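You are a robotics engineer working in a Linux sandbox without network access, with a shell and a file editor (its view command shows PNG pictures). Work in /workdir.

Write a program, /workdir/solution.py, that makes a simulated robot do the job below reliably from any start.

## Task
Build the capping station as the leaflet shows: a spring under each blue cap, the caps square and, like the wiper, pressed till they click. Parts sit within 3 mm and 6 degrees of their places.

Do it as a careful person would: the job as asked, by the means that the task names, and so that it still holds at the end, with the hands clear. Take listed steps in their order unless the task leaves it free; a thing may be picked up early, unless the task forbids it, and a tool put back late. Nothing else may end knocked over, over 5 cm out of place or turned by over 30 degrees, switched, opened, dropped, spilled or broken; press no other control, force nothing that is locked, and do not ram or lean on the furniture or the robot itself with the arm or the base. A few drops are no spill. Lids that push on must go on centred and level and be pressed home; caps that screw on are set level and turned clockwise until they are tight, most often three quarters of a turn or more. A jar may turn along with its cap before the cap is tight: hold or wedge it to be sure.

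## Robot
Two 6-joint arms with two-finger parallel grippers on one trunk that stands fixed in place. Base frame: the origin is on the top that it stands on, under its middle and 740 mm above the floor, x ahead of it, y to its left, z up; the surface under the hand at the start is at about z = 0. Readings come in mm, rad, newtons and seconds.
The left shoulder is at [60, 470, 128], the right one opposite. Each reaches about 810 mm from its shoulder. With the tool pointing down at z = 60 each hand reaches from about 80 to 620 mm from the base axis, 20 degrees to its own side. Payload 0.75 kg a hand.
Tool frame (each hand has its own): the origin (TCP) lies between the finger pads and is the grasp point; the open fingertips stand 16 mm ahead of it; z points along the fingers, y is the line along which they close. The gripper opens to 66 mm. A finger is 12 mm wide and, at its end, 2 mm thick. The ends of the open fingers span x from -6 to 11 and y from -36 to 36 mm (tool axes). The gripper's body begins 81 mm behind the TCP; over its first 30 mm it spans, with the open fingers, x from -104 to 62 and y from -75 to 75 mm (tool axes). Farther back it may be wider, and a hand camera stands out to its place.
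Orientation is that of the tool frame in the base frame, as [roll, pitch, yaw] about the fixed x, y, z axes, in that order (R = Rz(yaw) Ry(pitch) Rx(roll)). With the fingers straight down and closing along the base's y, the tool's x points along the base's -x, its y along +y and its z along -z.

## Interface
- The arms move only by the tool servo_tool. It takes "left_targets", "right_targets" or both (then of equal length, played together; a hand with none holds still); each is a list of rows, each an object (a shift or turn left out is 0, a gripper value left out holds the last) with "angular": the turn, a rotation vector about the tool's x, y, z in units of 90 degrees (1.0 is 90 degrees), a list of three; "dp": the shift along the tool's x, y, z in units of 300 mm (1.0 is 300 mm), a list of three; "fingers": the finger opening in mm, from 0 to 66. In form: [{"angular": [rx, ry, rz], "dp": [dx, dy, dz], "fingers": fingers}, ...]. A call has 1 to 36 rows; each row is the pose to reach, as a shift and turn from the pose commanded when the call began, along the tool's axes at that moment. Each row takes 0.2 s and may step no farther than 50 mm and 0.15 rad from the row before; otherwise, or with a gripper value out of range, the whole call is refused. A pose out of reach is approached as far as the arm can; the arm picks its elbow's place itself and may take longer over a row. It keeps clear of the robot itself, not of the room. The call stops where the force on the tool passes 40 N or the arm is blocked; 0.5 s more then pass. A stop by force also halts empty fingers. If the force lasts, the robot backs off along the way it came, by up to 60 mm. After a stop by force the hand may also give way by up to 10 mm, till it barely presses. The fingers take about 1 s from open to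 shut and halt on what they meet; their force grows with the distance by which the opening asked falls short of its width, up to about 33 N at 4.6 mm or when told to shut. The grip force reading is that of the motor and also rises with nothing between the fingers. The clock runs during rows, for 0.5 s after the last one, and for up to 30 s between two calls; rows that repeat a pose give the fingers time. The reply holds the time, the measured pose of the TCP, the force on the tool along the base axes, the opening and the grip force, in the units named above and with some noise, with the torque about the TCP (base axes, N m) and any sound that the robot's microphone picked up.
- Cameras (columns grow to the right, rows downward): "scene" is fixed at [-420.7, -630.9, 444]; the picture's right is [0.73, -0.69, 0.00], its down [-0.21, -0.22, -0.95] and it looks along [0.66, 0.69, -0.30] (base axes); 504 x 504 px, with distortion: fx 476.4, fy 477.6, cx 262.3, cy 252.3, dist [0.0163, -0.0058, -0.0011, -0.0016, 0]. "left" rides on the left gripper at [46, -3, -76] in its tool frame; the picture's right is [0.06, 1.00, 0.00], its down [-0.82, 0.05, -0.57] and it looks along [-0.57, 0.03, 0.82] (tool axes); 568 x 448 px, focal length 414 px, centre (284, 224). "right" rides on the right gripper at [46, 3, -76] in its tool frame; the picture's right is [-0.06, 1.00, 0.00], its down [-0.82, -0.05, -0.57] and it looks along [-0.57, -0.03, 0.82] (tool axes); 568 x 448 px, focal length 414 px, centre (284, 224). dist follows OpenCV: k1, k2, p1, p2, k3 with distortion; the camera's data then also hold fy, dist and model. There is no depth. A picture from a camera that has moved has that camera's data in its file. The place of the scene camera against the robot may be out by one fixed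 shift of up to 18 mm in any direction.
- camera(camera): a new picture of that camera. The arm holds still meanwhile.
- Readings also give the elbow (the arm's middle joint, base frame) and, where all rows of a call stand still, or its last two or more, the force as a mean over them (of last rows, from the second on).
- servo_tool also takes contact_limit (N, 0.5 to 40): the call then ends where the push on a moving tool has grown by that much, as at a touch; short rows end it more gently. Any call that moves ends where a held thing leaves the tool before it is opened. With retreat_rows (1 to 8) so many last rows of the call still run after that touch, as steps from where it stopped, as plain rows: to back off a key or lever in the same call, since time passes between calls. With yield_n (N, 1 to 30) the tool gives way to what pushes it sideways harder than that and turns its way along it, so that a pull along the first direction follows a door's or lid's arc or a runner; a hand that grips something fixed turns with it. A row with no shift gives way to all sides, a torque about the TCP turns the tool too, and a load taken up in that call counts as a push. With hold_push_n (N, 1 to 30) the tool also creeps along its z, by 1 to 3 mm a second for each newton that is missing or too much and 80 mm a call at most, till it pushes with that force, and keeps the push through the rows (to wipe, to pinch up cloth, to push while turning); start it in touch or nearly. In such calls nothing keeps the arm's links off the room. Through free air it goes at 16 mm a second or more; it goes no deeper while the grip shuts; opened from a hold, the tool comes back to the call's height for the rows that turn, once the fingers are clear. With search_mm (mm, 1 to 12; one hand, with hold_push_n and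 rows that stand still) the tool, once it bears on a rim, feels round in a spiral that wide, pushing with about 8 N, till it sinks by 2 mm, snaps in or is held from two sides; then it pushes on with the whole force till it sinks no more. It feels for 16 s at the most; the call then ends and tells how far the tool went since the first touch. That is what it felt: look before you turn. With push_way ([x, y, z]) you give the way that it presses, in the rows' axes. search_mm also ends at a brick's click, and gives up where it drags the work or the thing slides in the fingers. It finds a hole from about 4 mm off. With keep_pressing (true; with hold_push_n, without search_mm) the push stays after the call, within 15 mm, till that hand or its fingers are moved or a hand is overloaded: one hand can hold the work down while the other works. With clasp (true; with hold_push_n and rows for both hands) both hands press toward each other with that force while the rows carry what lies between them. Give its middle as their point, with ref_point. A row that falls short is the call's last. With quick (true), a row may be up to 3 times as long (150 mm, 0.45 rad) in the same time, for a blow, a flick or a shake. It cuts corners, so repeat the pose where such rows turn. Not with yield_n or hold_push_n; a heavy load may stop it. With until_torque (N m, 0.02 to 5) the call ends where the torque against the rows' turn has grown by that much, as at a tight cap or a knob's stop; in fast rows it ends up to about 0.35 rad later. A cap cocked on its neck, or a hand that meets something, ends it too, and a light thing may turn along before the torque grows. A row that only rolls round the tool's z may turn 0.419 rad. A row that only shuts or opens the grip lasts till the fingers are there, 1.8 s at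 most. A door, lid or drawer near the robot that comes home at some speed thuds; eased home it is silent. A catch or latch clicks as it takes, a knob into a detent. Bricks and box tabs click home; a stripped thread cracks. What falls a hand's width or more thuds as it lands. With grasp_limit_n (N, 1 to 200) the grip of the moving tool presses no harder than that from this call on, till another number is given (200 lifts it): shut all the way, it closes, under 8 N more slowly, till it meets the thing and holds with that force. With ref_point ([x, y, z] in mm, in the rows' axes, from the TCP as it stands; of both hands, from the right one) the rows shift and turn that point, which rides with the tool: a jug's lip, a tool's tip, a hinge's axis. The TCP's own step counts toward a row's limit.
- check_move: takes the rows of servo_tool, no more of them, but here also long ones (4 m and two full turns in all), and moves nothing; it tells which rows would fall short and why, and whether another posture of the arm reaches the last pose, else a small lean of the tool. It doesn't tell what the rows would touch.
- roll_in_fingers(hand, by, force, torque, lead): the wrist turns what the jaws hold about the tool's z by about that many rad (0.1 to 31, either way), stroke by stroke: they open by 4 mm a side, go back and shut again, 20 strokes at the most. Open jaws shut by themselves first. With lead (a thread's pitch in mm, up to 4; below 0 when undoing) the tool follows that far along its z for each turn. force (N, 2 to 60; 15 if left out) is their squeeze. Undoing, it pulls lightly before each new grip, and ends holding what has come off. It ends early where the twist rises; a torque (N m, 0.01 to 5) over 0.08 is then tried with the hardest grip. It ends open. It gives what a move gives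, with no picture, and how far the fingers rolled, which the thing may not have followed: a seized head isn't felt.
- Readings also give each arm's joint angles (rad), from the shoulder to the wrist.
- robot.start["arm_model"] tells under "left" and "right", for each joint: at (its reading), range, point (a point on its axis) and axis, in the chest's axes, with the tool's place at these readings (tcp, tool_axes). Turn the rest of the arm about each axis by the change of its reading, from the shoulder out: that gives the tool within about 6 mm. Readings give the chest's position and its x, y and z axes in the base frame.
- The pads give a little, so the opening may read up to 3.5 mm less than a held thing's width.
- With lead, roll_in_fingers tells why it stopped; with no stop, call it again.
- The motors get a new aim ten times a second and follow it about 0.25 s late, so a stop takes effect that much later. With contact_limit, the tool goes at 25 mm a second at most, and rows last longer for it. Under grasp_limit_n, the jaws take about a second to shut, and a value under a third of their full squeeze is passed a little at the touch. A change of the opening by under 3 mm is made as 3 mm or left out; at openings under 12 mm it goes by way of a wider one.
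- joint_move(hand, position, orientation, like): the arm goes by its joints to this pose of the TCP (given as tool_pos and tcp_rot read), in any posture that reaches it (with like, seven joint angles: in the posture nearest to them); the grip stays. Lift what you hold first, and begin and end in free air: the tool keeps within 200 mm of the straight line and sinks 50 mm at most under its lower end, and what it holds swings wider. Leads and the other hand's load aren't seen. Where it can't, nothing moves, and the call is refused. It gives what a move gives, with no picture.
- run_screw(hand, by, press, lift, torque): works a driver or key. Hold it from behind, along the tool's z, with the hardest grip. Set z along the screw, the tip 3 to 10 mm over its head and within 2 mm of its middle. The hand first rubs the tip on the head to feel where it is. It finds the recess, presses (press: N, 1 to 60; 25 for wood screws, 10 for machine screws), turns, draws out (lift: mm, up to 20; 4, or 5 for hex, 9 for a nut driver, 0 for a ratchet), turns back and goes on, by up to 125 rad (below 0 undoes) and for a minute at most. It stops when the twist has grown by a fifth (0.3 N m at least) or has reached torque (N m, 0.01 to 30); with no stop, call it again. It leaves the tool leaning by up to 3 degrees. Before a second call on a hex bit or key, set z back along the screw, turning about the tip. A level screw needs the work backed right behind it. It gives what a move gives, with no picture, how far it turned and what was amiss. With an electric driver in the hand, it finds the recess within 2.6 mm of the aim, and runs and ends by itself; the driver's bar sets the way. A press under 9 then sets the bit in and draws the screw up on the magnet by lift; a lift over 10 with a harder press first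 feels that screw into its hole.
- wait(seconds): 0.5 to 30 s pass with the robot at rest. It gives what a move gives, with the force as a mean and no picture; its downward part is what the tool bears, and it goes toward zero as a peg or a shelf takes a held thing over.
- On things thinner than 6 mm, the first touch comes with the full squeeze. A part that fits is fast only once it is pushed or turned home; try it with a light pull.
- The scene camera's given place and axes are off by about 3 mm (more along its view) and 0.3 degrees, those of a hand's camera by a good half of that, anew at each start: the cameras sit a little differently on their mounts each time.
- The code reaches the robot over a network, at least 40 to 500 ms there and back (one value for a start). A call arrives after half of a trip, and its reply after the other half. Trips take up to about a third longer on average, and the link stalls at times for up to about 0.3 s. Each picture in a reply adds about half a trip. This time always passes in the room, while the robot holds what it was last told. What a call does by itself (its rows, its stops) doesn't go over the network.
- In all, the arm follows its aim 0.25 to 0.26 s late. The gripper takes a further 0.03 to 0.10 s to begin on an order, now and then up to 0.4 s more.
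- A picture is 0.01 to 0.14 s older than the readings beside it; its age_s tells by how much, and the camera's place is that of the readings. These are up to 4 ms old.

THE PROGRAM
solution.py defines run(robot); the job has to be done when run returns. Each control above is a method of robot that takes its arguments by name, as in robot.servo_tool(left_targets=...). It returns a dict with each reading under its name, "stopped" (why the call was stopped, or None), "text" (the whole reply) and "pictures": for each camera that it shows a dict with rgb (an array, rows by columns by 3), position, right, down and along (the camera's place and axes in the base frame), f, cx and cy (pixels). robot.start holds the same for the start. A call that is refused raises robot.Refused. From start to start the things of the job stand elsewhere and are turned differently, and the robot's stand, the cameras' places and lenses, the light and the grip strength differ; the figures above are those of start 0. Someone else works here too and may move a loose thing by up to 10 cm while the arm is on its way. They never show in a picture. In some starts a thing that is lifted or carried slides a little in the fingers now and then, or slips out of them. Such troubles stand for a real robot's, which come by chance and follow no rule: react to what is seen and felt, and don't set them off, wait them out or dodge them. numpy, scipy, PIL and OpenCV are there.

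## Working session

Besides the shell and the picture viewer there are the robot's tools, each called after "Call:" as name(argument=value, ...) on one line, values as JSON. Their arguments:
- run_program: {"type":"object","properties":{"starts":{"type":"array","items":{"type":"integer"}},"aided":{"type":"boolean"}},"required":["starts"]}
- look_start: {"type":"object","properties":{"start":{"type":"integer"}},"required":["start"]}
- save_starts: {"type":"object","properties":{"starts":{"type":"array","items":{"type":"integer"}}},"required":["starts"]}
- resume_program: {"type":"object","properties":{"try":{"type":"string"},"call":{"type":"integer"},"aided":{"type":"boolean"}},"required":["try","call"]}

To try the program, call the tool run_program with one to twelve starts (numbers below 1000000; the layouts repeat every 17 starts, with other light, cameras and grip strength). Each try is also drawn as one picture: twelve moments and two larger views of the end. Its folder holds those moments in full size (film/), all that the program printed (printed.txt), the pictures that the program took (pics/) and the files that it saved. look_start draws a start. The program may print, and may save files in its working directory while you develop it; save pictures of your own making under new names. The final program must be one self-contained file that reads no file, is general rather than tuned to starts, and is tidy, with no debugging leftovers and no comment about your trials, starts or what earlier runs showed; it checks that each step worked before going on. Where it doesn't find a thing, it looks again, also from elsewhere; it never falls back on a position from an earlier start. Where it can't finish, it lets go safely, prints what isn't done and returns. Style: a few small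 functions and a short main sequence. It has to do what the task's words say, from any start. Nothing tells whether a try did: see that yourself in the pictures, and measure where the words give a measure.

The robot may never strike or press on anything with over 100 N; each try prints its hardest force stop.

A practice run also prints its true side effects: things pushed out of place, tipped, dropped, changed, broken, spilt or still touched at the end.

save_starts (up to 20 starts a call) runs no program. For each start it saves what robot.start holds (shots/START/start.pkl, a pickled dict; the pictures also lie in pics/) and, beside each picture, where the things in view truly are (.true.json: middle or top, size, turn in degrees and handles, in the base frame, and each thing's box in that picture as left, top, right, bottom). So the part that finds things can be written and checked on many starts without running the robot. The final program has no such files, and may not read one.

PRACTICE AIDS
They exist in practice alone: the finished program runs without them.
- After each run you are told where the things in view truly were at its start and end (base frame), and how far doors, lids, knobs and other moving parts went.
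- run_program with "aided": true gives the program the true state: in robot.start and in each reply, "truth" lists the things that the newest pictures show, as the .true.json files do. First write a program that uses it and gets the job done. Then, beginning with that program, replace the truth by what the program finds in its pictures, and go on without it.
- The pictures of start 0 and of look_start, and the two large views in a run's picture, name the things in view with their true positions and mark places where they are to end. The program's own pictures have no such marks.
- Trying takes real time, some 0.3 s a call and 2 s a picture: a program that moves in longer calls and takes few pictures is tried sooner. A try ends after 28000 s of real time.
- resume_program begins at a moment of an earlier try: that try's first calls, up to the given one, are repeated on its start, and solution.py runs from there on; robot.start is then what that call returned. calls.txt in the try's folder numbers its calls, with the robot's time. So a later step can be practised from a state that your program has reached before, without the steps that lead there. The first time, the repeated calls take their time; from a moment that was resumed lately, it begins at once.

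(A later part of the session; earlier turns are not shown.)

View /workdir/tmp/a.png

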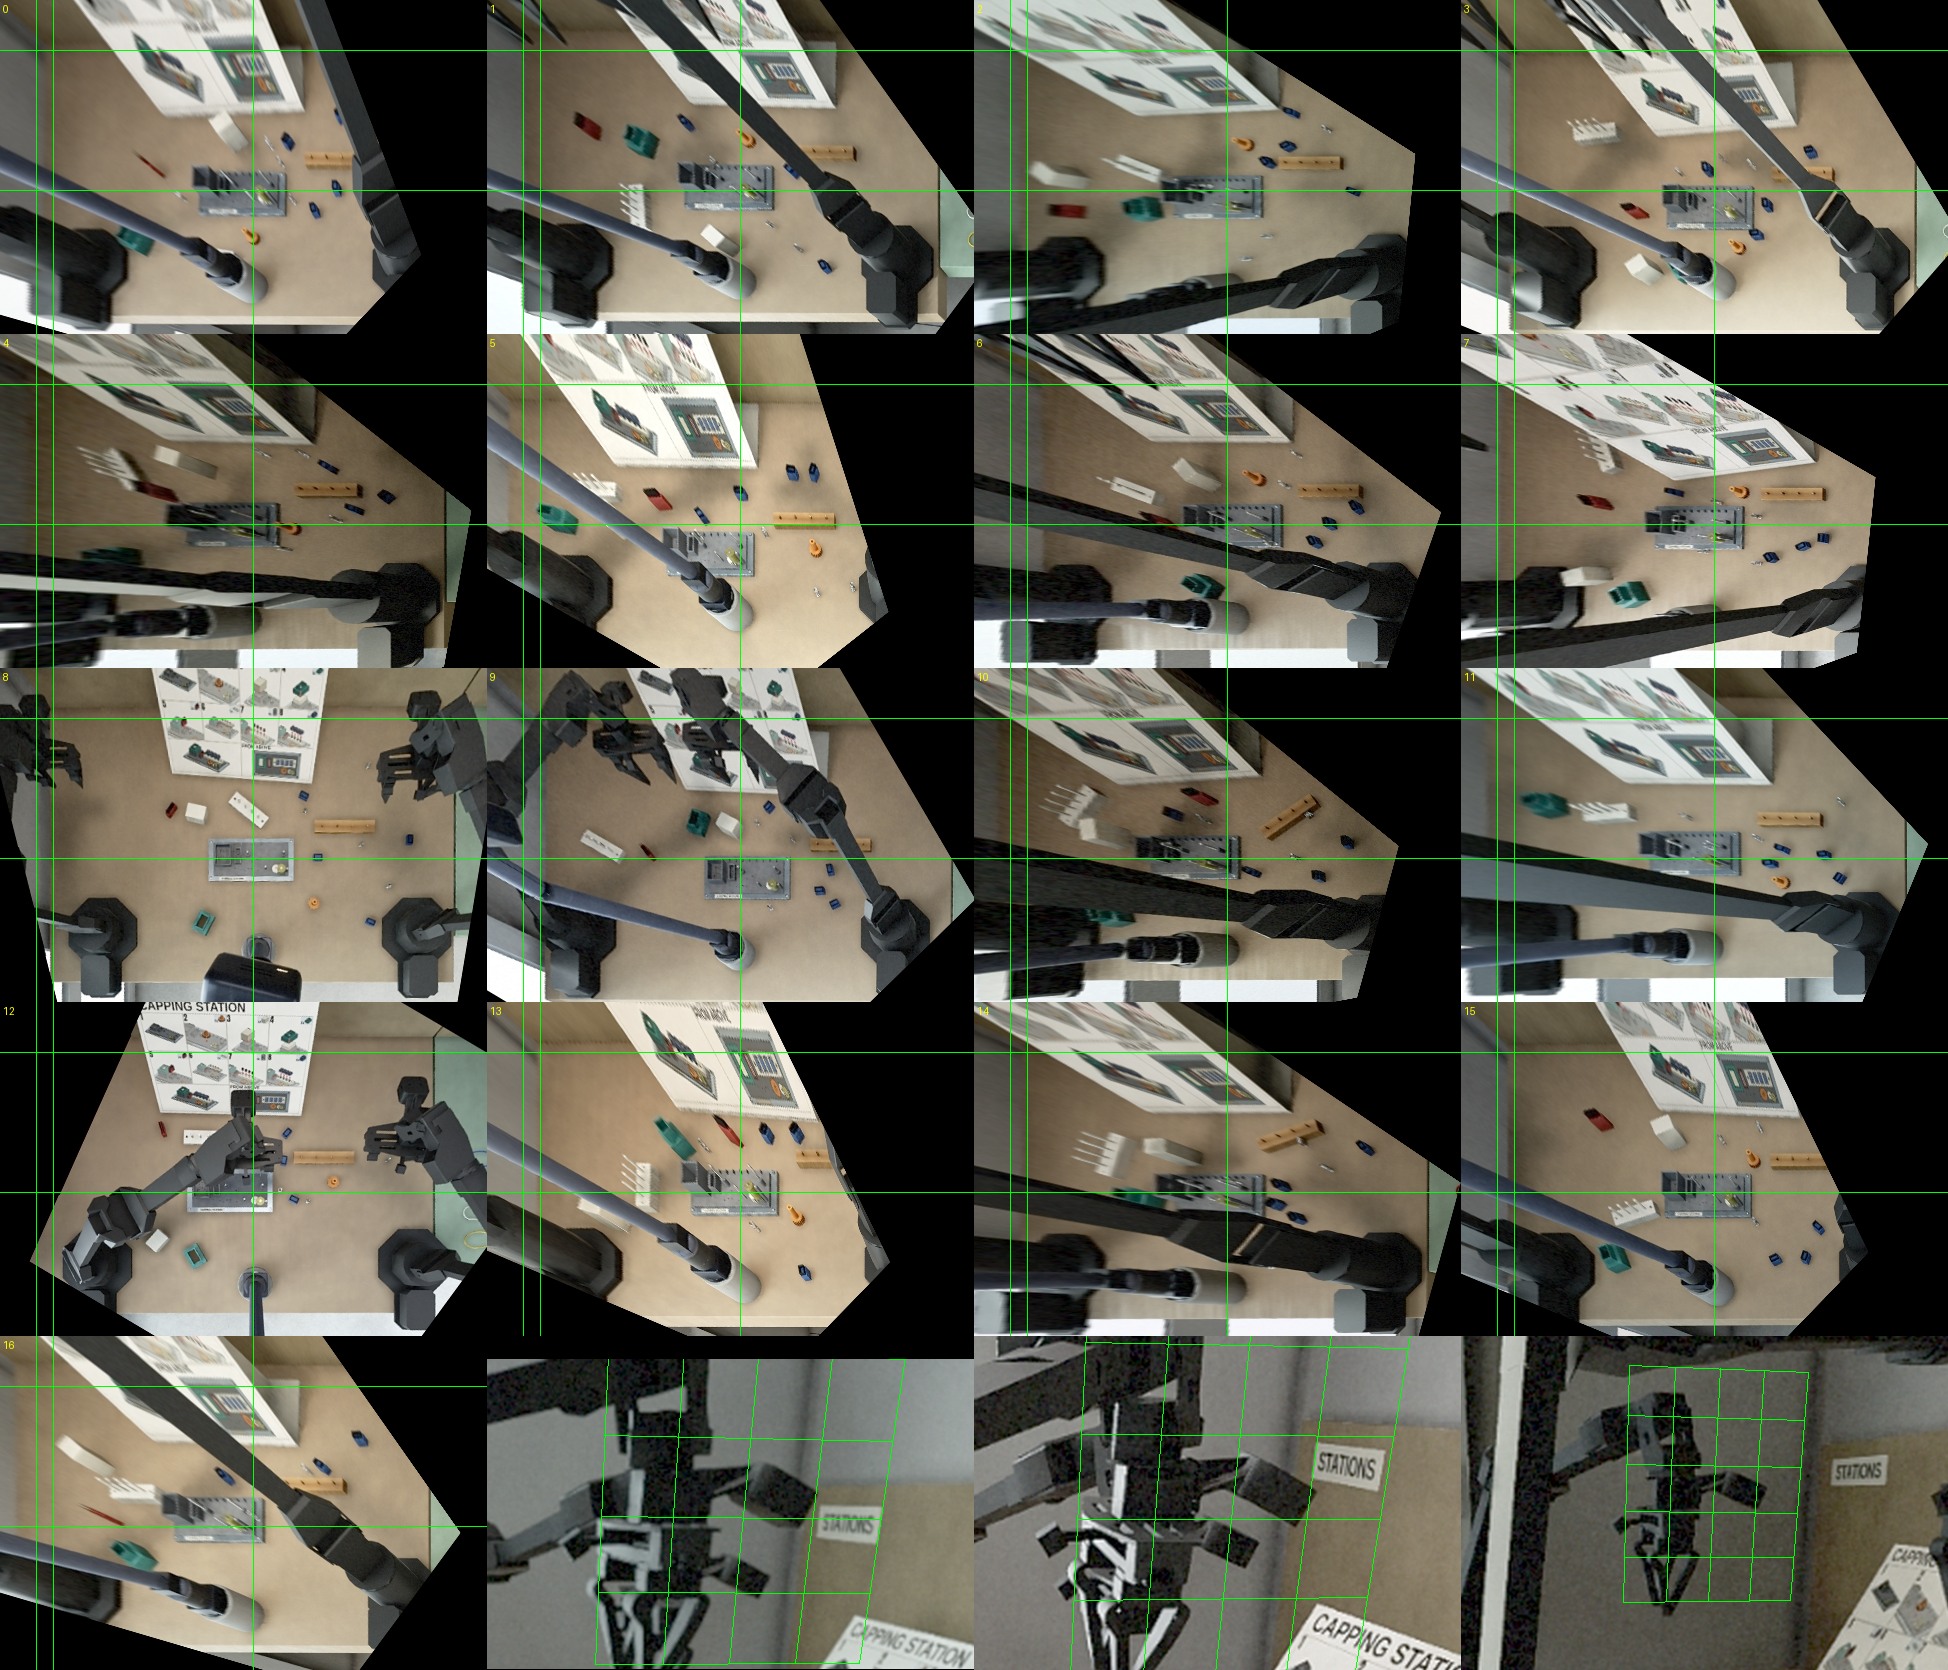

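```bash
cd /workdir; ls -la . dev tmp runs shots | head -150
```

```text
.:
total 44
drwxr-xr-x  8 agent agent 4096 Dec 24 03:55 .
drwxr-xr-x 22 root  root  4096 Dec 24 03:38 ..
drwxr-xr-x  2 agent agent 4096 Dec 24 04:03 dev
drwxr-xr-x  2 agent agent 4096 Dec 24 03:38 pics
drwxr-xr-x  7 agent agent 4096 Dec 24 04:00 runs
drwxr-xr-x 19 agent agent 4096 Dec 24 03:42 shots
-rw-r--r--  1 agent agent 6017 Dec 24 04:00 solution.py
drwxr-xr-x  3 agent agent 4096 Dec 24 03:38 start0
drwxr-xr-x  2 agent agent 4096 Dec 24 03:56 tmp

dev:
total 64
drwxr-xr-x 2 agent agent 4096 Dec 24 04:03 .
drwxr-xr-x 8 agent agent 4096 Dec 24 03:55 ..
-rw-r--r-- 1 agent agent  511 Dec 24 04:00 armx.py
-rw-r--r-- 1 agent agent 2630 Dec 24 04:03 ba_finger.py
-rw-r--r-- 1 agent agent 3920 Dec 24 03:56 ba_plate.py
-rw-r--r-- 1 agent agent 1267 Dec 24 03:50 base0.py
-rw-r--r-- 1 agent agent  650 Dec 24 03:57 cal0.py
-rw-r--r-- 1 agent agent 1629 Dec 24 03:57 cal1.py
-rw-r--r-- 1 agent agent 2515 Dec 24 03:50 exp1.py
-rw-r--r-- 1 agent agent 2199 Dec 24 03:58 exp2.py
-rw-r--r-- 1 agent agent 1687 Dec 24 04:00 exp3.py
-rw-r--r-- 1 agent agent 1735 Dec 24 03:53 kin.py
-rw-r--r-- 1 agent agent  817 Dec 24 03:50 log.py
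-rw-r--r-- 1 agent agent 1173 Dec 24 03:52 rd.py
-rw-r--r-- 1 agent agent 6190 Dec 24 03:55 vis0.py

runs:
total 28
drwxr-xr-x 7 agent agent 4096 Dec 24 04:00 .
drwxr-xr-x 8 agent agent 4096 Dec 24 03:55 ..
drwxr-xr-x 3 agent agent 4096 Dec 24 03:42 002_start1
drwxr-xr-x 4 agent agent 4096 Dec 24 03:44 003_start0
drwxr-xr-x 4 agent agent 4096 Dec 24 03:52 004_start0
drwxr-xr-x 4 agent agent 4096 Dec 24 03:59 005_start0
drwxr-xr-x 4 agent agent 4096 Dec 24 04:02 006_start0

shots:
total 76
drwxr-xr-x 19 agent agent 4096 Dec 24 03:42 .
drwxr-xr-x  8 agent agent 4096 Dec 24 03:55 ..
drwxr-xr-x  3 agent agent 4096 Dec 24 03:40 0
drwxr-xr-x  3 agent agent 4096 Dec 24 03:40 1
drwxr-xr-x  3 agent agent 4096 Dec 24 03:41 10
drwxr-xr-x  3 agent agent 4096 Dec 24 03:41 11
drwxr-xr-x  3 agent agent 4096 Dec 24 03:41 12
drwxr-xr-x  3 agent agent 4096 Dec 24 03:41 13
drwxr-xr-x  3 agent agent 4096 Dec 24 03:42 14
drwxr-xr-x  3 agent agent 4096 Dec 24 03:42 15
drwxr-xr-x  3 agent agent 4096 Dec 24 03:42 16
drwxr-xr-x  3 agent agent 4096 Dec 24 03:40 2
drwxr-xr-x  3 agent agent 4096 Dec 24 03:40 3
drwxr-xr-x  3 agent agent 4096 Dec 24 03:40 4
drwxr-xr-x  3 agent agent 4096 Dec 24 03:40 5
drwxr-xr-x  3 agent agent 4096 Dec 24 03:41 6
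drwxr-xr-x  3 agent agent 4096 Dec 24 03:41 7
drwxr-xr-x  3 agent agent 4096 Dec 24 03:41 8
drwxr-xr-x  3 agent agent 4096 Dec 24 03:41 9

tmp:
total 17088
drwxr-xr-x 2 agent agent    4096 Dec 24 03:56 .
drwxr-xr-x 8 agent agent    4096 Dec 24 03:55 ..
-rw-r--r-- 1 agent agent 3898501 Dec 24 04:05 a.png
-rw-r--r-- 1 agent agent 1771495 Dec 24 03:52 b.png
-rw-r--r-- 1 agent agent 2973181 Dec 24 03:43 lefts0.png
-rw-r--r-- 1 agent agent 2622626 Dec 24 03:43 lefts1.png
-rw-r--r-- 1 agent agent     489 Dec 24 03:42 list.py
-rw-r--r-- 1 agent agent     634 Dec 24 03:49 mont.py
-rw-r--r-- 1 agent agent  198209 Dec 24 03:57 plate.pkl
-rw-r--r-- 1 agent agent 2082083 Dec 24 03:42 scenes0.png
-rw-r--r-- 1 agent agent 2204168 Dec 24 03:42 scenes1.png
-rw-r--r-- 1 agent agent 1713679 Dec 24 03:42 scenes2.png
```

```bash
cd /workdir; cat dev/log.py dev/rd.py dev/kin.py dev/armx.py dev/base0.py
```

```text
import pickle, time
class Logged:
    """Development wrapper: records each call and reply."""
    def __init__(s, robot, name='log.pkl'):
        s._r=robot; s.Refused=robot.Refused; s.start=robot.start; s._f=open(name,'wb'); s._n=0; s.tag=None
        s._put('start',{},robot.start)
    def _put(s,name,kw,rep):
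        rep=dict(rep); rep['pictures']={c:{k:v for k,v in p.items() if k!='rgb'} for c,p in rep.get('pictures',{}).items()}
        pickle.dump(dict(n=s._n,name=name,kw=kw,rep=rep,tag=s.tag),s._f); s._f.flush(); s._n+=1
    def note(s,**kw):
        pickle.dump(dict(n=s._n,name='note',kw=kw,rep={'pictures':{}},tag=s.tag),s._f); s._f.flush()
    def __getattr__(s,name):
        fn=getattr(s._r,name)
        def call(**kw):
            rep=fn(**kw); s._put(name,kw,rep); return rep
        return call
import pickle, glob, numpy as np, re
from PIL import Image
def load(run):
    """entries of a run's log; each picture gets 'file'."""
    d=run if '/' in run else glob.glob(f'/workdir/runs/{run}*')[0]
    out=[]
    with open(d+'/log.pkl','rb') as f:
        while True:
            try: out.append(pickle.load(f))
            except Exception: break
    for cam in ('left','right','scene'):
        files=sorted(glob.glob(f'{d}/pics/*_{cam}.png'),key=lambda s:int(s.split('/')[-1].split('_')[0]))
        ps=[e['rep']['pictures'][cam] for e in out if cam in e['rep']['pictures']]
        if len(ps)!=len(files): files=files[len(files)-len(ps):] if len(files)>len(ps) and not CUT else files
        for p,f in zip(ps,files): p['file']=f
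    return out
CUT=True
def shots(run):
    """(tag, cam, picture, last readings, truth)"""
    res=[]; last=None
    for e in load(run):
        if 'clock' in e['rep']: last=e['rep']
        for cam,p in e['rep']['pictures'].items():
            if 'file' in p: res.append(dict(tag=e['tag'],cam=cam,pic=p,last=last,truth=e['rep'].get('truth'),n=e['n']))
    return res
def rgb(p): return np.array(Image.open(p['file']).convert('RGB'))
import numpy as np
from scipy.spatial.transform import Rotation as Rot
def rot(v):
    v=np.asarray(v,float); a=np.linalg.norm(v)
    if a<1e-12: return np.eye(3)
    x,y,z=v/a; K=np.array([[0,-z,y],[z,0,-x],[-y,x,0]])
    return np.eye(3)+np.sin(a)*K+(1-np.cos(a))*K@K
def rvec(R): return Rot.from_matrix(R).as_rotvec()
def T(p=(0,0,0),R=np.eye(3)):
    M=np.eye(4); M[:3,:3]=R; M[:3,3]=p; return M
def inv(M): return T(-M[:3,:3].T@M[:3,3],M[:3,:3].T)
USE=[0,1,3,4,5,6]
class Kin:
    def __init__(s,start,h):
        m=start['arm_model'][h]; c=np.array(start['chest position'])
        s.at=np.array(m['at'])[USE]; s.pt=np.array(m['point'])[USE]+[0,0,128.]; s.ax=np.array(m['axis'])[USE]; s.ax/=np.linalg.norm(s.ax,axis=1)[:,None]
        s.rng=np.array(m['range'])[USE]
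        u,_,vt=np.linalg.svd(np.array(m['tool_axes']).T)
        s.T0=T(np.array(m['tcp'])+[0,0,128.],u@vt)
    def fk(s,q,jac=False,frames=False):
        M=np.eye(4); P=[];A=[]
        for i in range(6):
            P.append(M[:3,:3]@s.pt[i]+M[:3,3]); A.append(M[:3,:3]@s.ax[i])
            R=rot(s.ax[i]*(q[i]-s.at[i])); M=M@T(s.pt[i]-R@s.pt[i],R)
        M=M@s.T0; P=np.array(P);A=np.array(A)
        if frames: return M,P,A
        if jac: return M,np.vstack([np.cross(A,M[:3,3]-P).T,A.T])
        return M
    def ik(s,G,q):
        q=np.array(q,float)
        for _ in range(30):
            M,J=s.fk(q,True); e=np.r_[G[:3,3]-M[:3,3],rvec(G[:3,:3]@M[:3,:3].T)]
            d=np.linalg.solve(J,e); q+=d*min(1,0.3/max(abs(d).max(),1e-9))
            if abs(d).max()<1e-7: break
        return q
def pose(rep,h): return T(rep[h+'_tool_pos'],Rot.from_euler('xyz',rep[h+'_tcp_rot']).as_matrix())
def joints(rep,h): return np.array(rep[h+'_joint angles'])[USE]
class A:
    def __init__(s,b,h):
        s.b=b; s.h=h; s.k=Kin(b.r.start,h)
    def sync(s):
        s.cmd=pose(s.b.last,s.h); s.qc=s.q()
    def q(s): return s.k.ik(pose(s.b.last,s.h),joints(s.b.last,s.h))
    def send(s,qs,**kw):
        rows=[]
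        for q in qs:
            E=inv(s.cmd)@s.k.fk(q); rows.append({'dp':list(E[:3,3]/300),'angular':list(rvec(E[:3,:3])/(np.pi/2))})
        s.b.last=s.b.r.servo_tool(**{s.h+'_targets':rows},**kw); s.qc=np.array(qs[-1]); s.cmd=s.k.fk(qs[-1]); return s.b.last
import numpy as np
from scipy.spatial.transform import Rotation as Rot
DOWN = np.array([[-1.,0,0],[0,1,0],[0,0,-1]])
def Rz(a): return Rot.from_rotvec([0,0,np.radians(a)]).as_matrix()
def Ry(a): return Rot.from_rotvec([0,np.radians(a),0]).as_matrix()
def Rx(a): return Rot.from_rotvec([np.radians(a),0,0]).as_matrix()
class B:
    def __init__(s, robot):
        s.r=robot; s.last=robot.start
    def pose(s,h):
        return np.array(s.last[h+'_tool_pos']), Rot.from_euler('xyz',s.last[h+'_tcp_rot']).as_matrix()
    def move(s,h,p,R,fingers=None,step=30,hold=1,**kw):
        p0,R0=s.pose(h)
        dp=R0.T@(np.array(p,float)-p0); rv=Rot.from_matrix(R0.T@R).as_rotvec()
        n=int(max(1,np.ceil(np.linalg.norm(dp)/step),np.ceil(np.linalg.norm(rv)/0.13)))
        rows=[]
        for i in list(range(1,n+1))+[n]*hold:
            row={'dp':list(dp*i/n/300),'angular':list(rv*i/n/(np.pi/2))}
            if fingers is not None: row['fingers']=fingers
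            rows.append(row)
        s.last=s.r.servo_tool(**{h+'_targets':rows},**kw)
        q,Rq=s.pose(h)
        print('move',h,np.round(p,1),'err',np.round(q-p,1),np.round(np.degrees(Rot.from_matrix(Rq@R.T).as_rotvec()),2),s.last['stopped'],s.last['clock'],s.last[h+'_wrist_force'])
        return s.last
```

```bash
cd /workdir; cat dev/vis0.py dev/cal1.py dev/ba_finger.py; cat tmp/mont.py
```

```text
import numpy as np, cv2
from kin import rot, rvec, T, inv
F,CX,CY=414.1,283.5,223.5
def apply(M,p): return p@M[:3,:3].T+M[:3,3]
def project(p): return p[...,:2]/p[...,2:]*F+(CX,CY)

def box(x,y,z0,z1,sx,sy,solid=True,lines='tbv'):
    return dict(xy=np.array([(1,1),(-1,1),(-1,-1),(1,-1)])*(sx/2,sy/2)+(x,y),z=(z0,z1),solid=solid,lines=lines)
def disc(x,y,z0,z1,r,solid=True,lines='tbv'):
    a=np.arange(16)*np.pi/8
    return dict(xy=np.c_[np.cos(a),np.sin(a)]*r*1.013+(x,y),z=(z0,z1),solid=solid,lines=lines,r=r)
def walls(x,y,z0,z1,sx,sy,w,outer='tbv',inner='tb'):
    out=[box(x,y,z0,z1,sx,sy,False,outer),box(x,y,z0,z1,sx-2*w,sy-2*w,False,inner)]
    for s in (1,-1):
        out+=[box(x+s*(sx-w)/2,y,z0,z1,w,sy,lines=''),box(x,y+s*(sy-w)/2,z0,z1,sx,w,lines='')]
    return out
class Shape:
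    def __init__(s,prisms,step=3.0,planes=()):
        s.prisms=prisms; s.step=step; P=[];D=[];ID=[]; s.planes=list(planes); s.round=[]
        for k,p in enumerate(prisms):
            xy=p['xy']; z0,z1=p['z']; nxt=np.roll(xy,-1,0); segs=[]
            for c,z in (('b',z0),('t',z1)):
                if c in p['lines']: segs+=[(np.r_[a,z],np.r_[b,z],c+str(i if 'r' not in p else '')) for i,(a,b) in enumerate(zip(xy,nxt))]
            if 'v' in p['lines']:
                if 'r' in p: s.round.append((xy.mean(0),p['r'],z0,z1,k))
                else: segs+=[(np.r_[a,z0],np.r_[a,z1],'v'+str(i)) for i,a in enumerate(xy)]
            for a,b,name in segs:
                L=np.linalg.norm(b-a); n=max(1,int(L/step+0.37))
                for t in (np.arange(n)+.5)/n: P.append(a+t*(b-a)); D.append((b-a)/L); ID.append((k,name))
            if p['solid']:
                n=(nxt-xy)[:,::-1]*(1,-1); n/=np.linalg.norm(n,axis=1)[:,None]
                s.planes.append(np.vstack([np.c_[n,0*n[:,0],-(n*xy).sum(1)],[0,0,1,-z1],[0,0,-1,z0]]))
        s.pts=np.array(P).reshape(-1,3); s.dirs=np.array(D).reshape(-1,3); s.ids=ID
    def samples(s,eye):
        P=[s.pts];D=[s.dirs];ID=list(s.ids)
        for c,r,z0,z1,k in s.round:
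            v=eye[:2]-c; d=np.linalg.norm(v)
            if d<1.5*r: continue
            n=max(1,int((z1-z0)/s.step+.37)); z=z0+(np.arange(n)+.5)/n*(z1-z0)
            for sg in (1,-1):
                a=np.arctan2(v[1],v[0])+sg*np.arccos(r/d)
                P.append(np.c_[np.tile(c+r*np.array([np.cos(a),np.sin(a)]),(n,1)),z]); D.append(np.tile([0,0,1.],(n,1))); ID+=[(k,'v')]*n
        return np.vstack(P),np.vstack(D),ID
    def hides(s,pts,eye,margin=-0.25):
        out=np.zeros(len(pts),bool); ray=eye-pts
        for pl in s.planes:
            h=pts@pl[:,:3].T+pl[:,3]-margin; d=ray@pl[:,:3].T
            t=-h/np.where(abs(d)<1e-9,1e-9,d)
            out|=np.where(d<0,t,0).max(1).clip(0)<np.where(d>=0,t,1).min(1).clip(None,1)
        return out
def prep(rgb):
    return cv2.GaussianBlur(np.sqrt(rgb.astype(np.float32)+8),(0,0),0.7)
def finger_mask(rgb):
    dark=(cv2.GaussianBlur(rgb,(0,0),1.5).max(2)<48).astype(np.uint8)
    return dark
def profiles(img,uv,nrm,reach):
    d=np.arange(-reach-1,reach+1.01,0.5); tan=nrm[:,::-1]*(1,-1); acc=0
    for t in (-1.5,0,1.5):
        g=(uv[:,None]+d[None,:,None]*nrm[:,None]+t*tan[:,None]).astype(np.float32)
        acc=acc+cv2.remap(img,g[...,0],g[...,1],cv2.INTER_LINEAR,borderMode=cv2.BORDER_REPLICATE)
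    acc=acc.reshape(len(uv),len(d),-1)/3
    return d[2:-2],np.linalg.norm(acc[:,4:]-acc[:,:-4],axis=2)/2
def visible(shape,M,mask=None,others=()):
    eye=inv(M)[:3,3]; P,D,ID=shape.samples(eye); pc=apply(M,P)
    uv=project(pc); tv=project(apply(M,P+.1*D))-uv; ln=np.linalg.norm(tv,axis=1)
    ok=(pc[:,2]>20)&(uv>4).all(1)&(uv<(563,443)).all(1)&(ln*pc[:,2]/F>.025)
    i=np.flatnonzero(ok); ok[i]=~shape.hides(P[i],eye)
    for sh,Mo in others:
        i=np.flatnonzero(ok); Mi=inv(Mo); ok[i]=~sh.hides(apply(Mi,pc[i]),Mi[:3,3],0.7)
    if mask is not None:
        i=np.flatnonzero(ok); ok[i]=mask[uv[i,1].round().astype(int),uv[i,0].round().astype(int)]==0
    i=np.flatnonzero(ok)
    return i,P[i],uv[i],tv[i,::-1]*(1,-1)/ln[i,None],[ID[j] for j in i]
def peaks(d,g,floor):
    pk=(g[:,1:-1]>=g[:,:-2])&(g[:,1:-1]>g[:,2:])&(g[:,1:-1]>floor)
    off=0.25*(g[:,:-2]-g[:,2:])/np.minimum(g[:,:-2]-2*g[:,1:-1]+g[:,2:],-1e-6)
    return d[1:-1]+off.clip(-.5,.5),np.where(pk,g[:,1:-1]/(g[:,1:-1]+0.6),0)
def fit(img,shape,M,sigma,reaches=(16,8,4),mask=None,others=(),floor=0.15):
    """M: shape in camera. sigma: prior (6,) in the shape's frame, or a 6x6 root-information matrix."""
    M0=M; W=np.diag(1/np.array(sigma,float)) if np.ndim(sigma)==1 else sigma
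    for reach in reaches:
        idx,P,uv,nrm,ID=visible(shape,M,mask,others)
        if len(P)<8: return M,0,None
        pos,val=peaks(*profiles(img,uv,nrm,reach),floor); rows=np.arange(len(P))
        for sg in np.geomspace(reach/2,max(reach/6,.7),5):
            pc=apply(M,P); cur=((project(pc)-uv)*nrm).sum(1)
            w=val*np.exp(-.5*((pos-cur[:,None])/sg)**2); j=w.argmax(1); r=pos[rows,j]-cur; w=w[rows,j]
            a=np.c_[nrm,-(nrm*pc[:,:2]).sum(1)/pc[:,2]]*F/pc[:,2:]@M[:3,:3]
            J=np.c_[a,np.cross(P,a)]; w=w/(1+sg*sg)
            E=inv(M0)@M; e=np.r_[E[:3,3],rvec(E[:3,:3])]
            H=(J.T*w)@J+W.T@W
            x=np.linalg.solve(H,J.T@(w*r)-W.T@W@e); M=M@T(x[:3],rot(x[3:]))
    good=(abs(r)<1.0)&(val[rows,j]>0)
    return M,good.mean(),dict(idx=idx,P=P,uv=uv,nrm=nrm,ID=ID,hit=uv+nrm*pos[rows,j][:,None],val=val[rows,j],r=r,good=good,H=H)
def draw(rgb,shape,M,s=3,mask=None,others=(),info=None,crop=None):
    im=(255*(rgb/255.)**.7).astype(np.uint8); im=cv2.resize(im,None,fx=s,fy=s,interpolation=cv2.INTER_CUBIC)
    _,P,uv,nrm,_=visible(shape,M,mask,others)
    for p,n in zip(uv,nrm):
        t=n[::-1]*(1,-1)*.8; a=((p+.5-t)*s-.5)*16; b=((p+.5+t)*s-.5)*16
        cv2.line(im,tuple(a.astype(int)),tuple(b.astype(int)),(0,255,0),1,cv2.LINE_AA,4)
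    if crop:
        c=(uv.mean(0)*s).astype(int); x0=int(np.clip(c[0]-crop//2,0,im.shape[1]-crop)); y0=int(np.clip(c[1]-crop//2,0,im.shape[0]-crop)); im=im[y0:y0+crop,x0:x0+crop]
    return np.ascontiguousarray(im[::-1,::-1])
def cam_of(p): 
    u,_,vt=np.linalg.svd(np.array([p[k] for k in('right','down','along')]).T); return T(p['position'],u@vt)
import sys; sys.path.insert(0,'/workdir/dev')
import rd,pickle; from kin import *; from vis0 import *
from scipy.optimize import least_squares
np.set_printoptions(precision=2,suppress=True,linewidth=200)
par,V=pickle.load(open('tmp/plate.pkl','rb')); L=rd.load('004'); st=L[0]['rep']
K={h:Kin(st,h) for h in('left','right')}
D=[]
for s,M in V:
    h=s['cam']; Tt=pose(s['last'],h); q=K[h].ik(Tt,joints(s['last'],h))
    prev=[e['rep'] for e in L if e['n']<s['n']-1 and 'clock' in e['rep']][-1]
    D.append((h,q,inv(Tt)@cam_of(s['pic']),M,np.sign(q-joints(prev,h))))
def grav(k,q):
    M,P,A=k.fk(q,frames=True); g=np.zeros(6)
    for j,(c,m) in enumerate([((P[1]+P[2])/2,1.0),((P[2]+P[4])/2,1.0),(M[:3,3]-130*M[:3,2],1.0)]):
        for i in range([2,4,6][j]): g[i]+=np.cross(c-P[i],[0,0,-9.81*m/1000])@A[i]
    return g
for useg,useb in ((0,0),(1,0),(1,1)):
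    def res(x,show=False):
        W=T([277.5+x[0],25.7+x[1],0],rot([0,0,x[2]/100])); r=[x[:3]*.3]
        for i,h in enumerate(K):
            y=x[3+24*i:27+24*i]; r+= [y[:6]/100*.3,y[6:9]/1.5*.3,y[9:12]/3*.3,y[12:18]/5*.3,y[18:24]/5*.3]
            for hh,q,X,M,sg in D:
                if hh!=h: continue
                Tt=K[h].fk(q+(y[:6]+useg*y[12:18]*grav(K[h],q)+useb*y[18:24]*sg)/1000); true=W@inv(M)@inv(X@T(y[6:9],rot(y[9:12]/1000)))
                e=np.r_[true[:3,3]-Tt[:3,3],np.degrees(rvec(true[:3,:3]@Tt[:3,:3].T))*2]; r.append(e)
                if show and useb==0 and useg==0: print(h,e/[1,1,1,2,2,2],sg)
        return np.concatenate(r)
    o=least_squares(res,np.zeros(51)); res(o.x,True); print('cost',o.cost,o.x[:3]); print(o.x[3:].reshape(8,6))
import sys; sys.path.insert(0,'/workdir/dev')
import rd,pickle; from kin import *; from vis0 import *
from PIL import Image
from scipy.optimize import least_squares
np.set_printoptions(precision=2,suppress=True,linewidth=200)
# wire model: A,B tip corners; C on the top edge, D on the inner far edge
def wire(x,op):
    A,B,C,D=x.reshape(4,3); P=[];Dn=[]
    for sg in (1,-1):
        for a,b,n in((A,B,5),(A,C,14),(B,D,14)):
            for t in (np.arange(n)+.5)/n*.9+.05:
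                p=(a+t*(b-a)+[0,op/2,0])*[1,sg,1]; P.append(p); Dn.append((b-a)*[1,sg,1]/np.linalg.norm(b-a))
    s=Shape([]); s.pts=np.array(P); s.dirs=np.array(Dn); s.ids=[(0,'')]*len(P); return s
V=[]
for s in range(17):
    d=pickle.load(open(f'shots/{s}/start.pkl','rb'))
    for h in('left','right'): V.append(dict(h=h,s=s,rgb=d['pictures'][h]['rgb'],op=d[h+'_opening'],X=inv(pose(d,h))@cam_of(d['pictures'][h])))
for s in rd.shots('005'):
    if s['tag'] and s['tag'] not in('f0',): V.append(dict(h='right',s=0,rgb=rd.rgb(s['pic']),op=s['last']['right_opening'],X=inv(pose(s['last'],'right'))@cam_of(s['pic'])))
X={h:np.mean([v['X'] for v in V if v['h']==h],0) for h in('left','right')}
for h in X: print(h,X[h][:3,3],rvec(X[h][:3,:3]).round(4).tolist(),np.std([v['X'][:3,3] for v in V if v['h']==h],0)); X[h]=T(X[h][:3,3],rot(rvec(X[h][:3,:3])))
x=np.array([7,.3,18, -2,.3,17, 17,12,-22, -9,0,-30.])
keys=sorted({(v['h'],v['s']) for v in V}); mount=np.zeros((len(keys),6))
for v in V: v['img']=prep(v['rgb']); v['k']=keys.index((v['h'],v['s']))
def Mof(v,m): return inv(X[v['h']]@T(m[:3],rot(m[3:]/100)))
for it,reach in enumerate((24,16,10,6,4,3)):
    for v in V:
        idx,P,uv,nrm,_=visible(wire(x,v['op']),Mof(v,mount[v['k']])); d,g=profiles(v['img'],uv,nrm,reach); j=g.argmax(1); pos,val=peaks(d,g,.1); j=(g[:,1:-1]*(val>0)).argmax(1)
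        v['obs']=(idx,uv+nrm*pos[np.arange(len(j)),j][:,None],nrm)
    def res(z):
        r=[(z[12:].reshape(-1,6)/[1.5,1.5,2,.25,.25,.25]).ravel()*.5,(z[[8,11]]-[-22,-30])]; W={}
        for v in V:
            if v['op'] not in W: W[v['op']]=wire(z[:12],v['op']).pts
            idx,hit,nrm=v['obs']; r.append(((project(apply(Mof(v,z[12+6*v['k']:18+6*v['k']]),W[v['op']][idx]))-hit)*nrm).sum(1))
        return np.concatenate(r)
    o=least_squares(res,np.r_[x,mount.ravel()],loss='cauchy',f_scale=max(.5,reach/8),max_nfev=6); x=o.x[:12]; mount=o.x[12:].reshape(-1,6); print(x,np.median(abs(o.fun)))
print(mount.std(0),mount[[keys.index(('left',0)),keys.index(('right',0))]])
Image.fromarray(np.hstack([draw(v['rgb'],wire(x,v['op']),Mof(v,mount[v['k']]),1.5) for v in(V[2],V[35])])).save('tmp/a.png')
import sys
from PIL import Image, ImageDraw
# usage: mont.py out cols scale rot files...
out,cols,scale,rot=sys.argv[1],int(sys.argv[2]),float(sys.argv[3]),int(sys.argv[4])
fs=sys.argv[5:]
ims=[]
for f in fs:
    im=Image.open(f).convert('RGB')
    if rot: im=im.rotate(rot)
    im=im.resize((int(im.width*scale),int(im.height*scale)),Image.BICUBIC)
    ImageDraw.Draw(im).text((3,3),f.split('/')[-1],fill=(255,255,0))
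    ims.append(im)
w=max(i.width for i in ims);h=max(i.height for i in ims)
rows=(len(ims)+cols-1)//cols
W=Image.new('RGB',(w*cols,h*rows))
for k,i in enumerate(ims): W.paste(i,(w*(k%cols),h*(k//cols)))
W.save(out)
```

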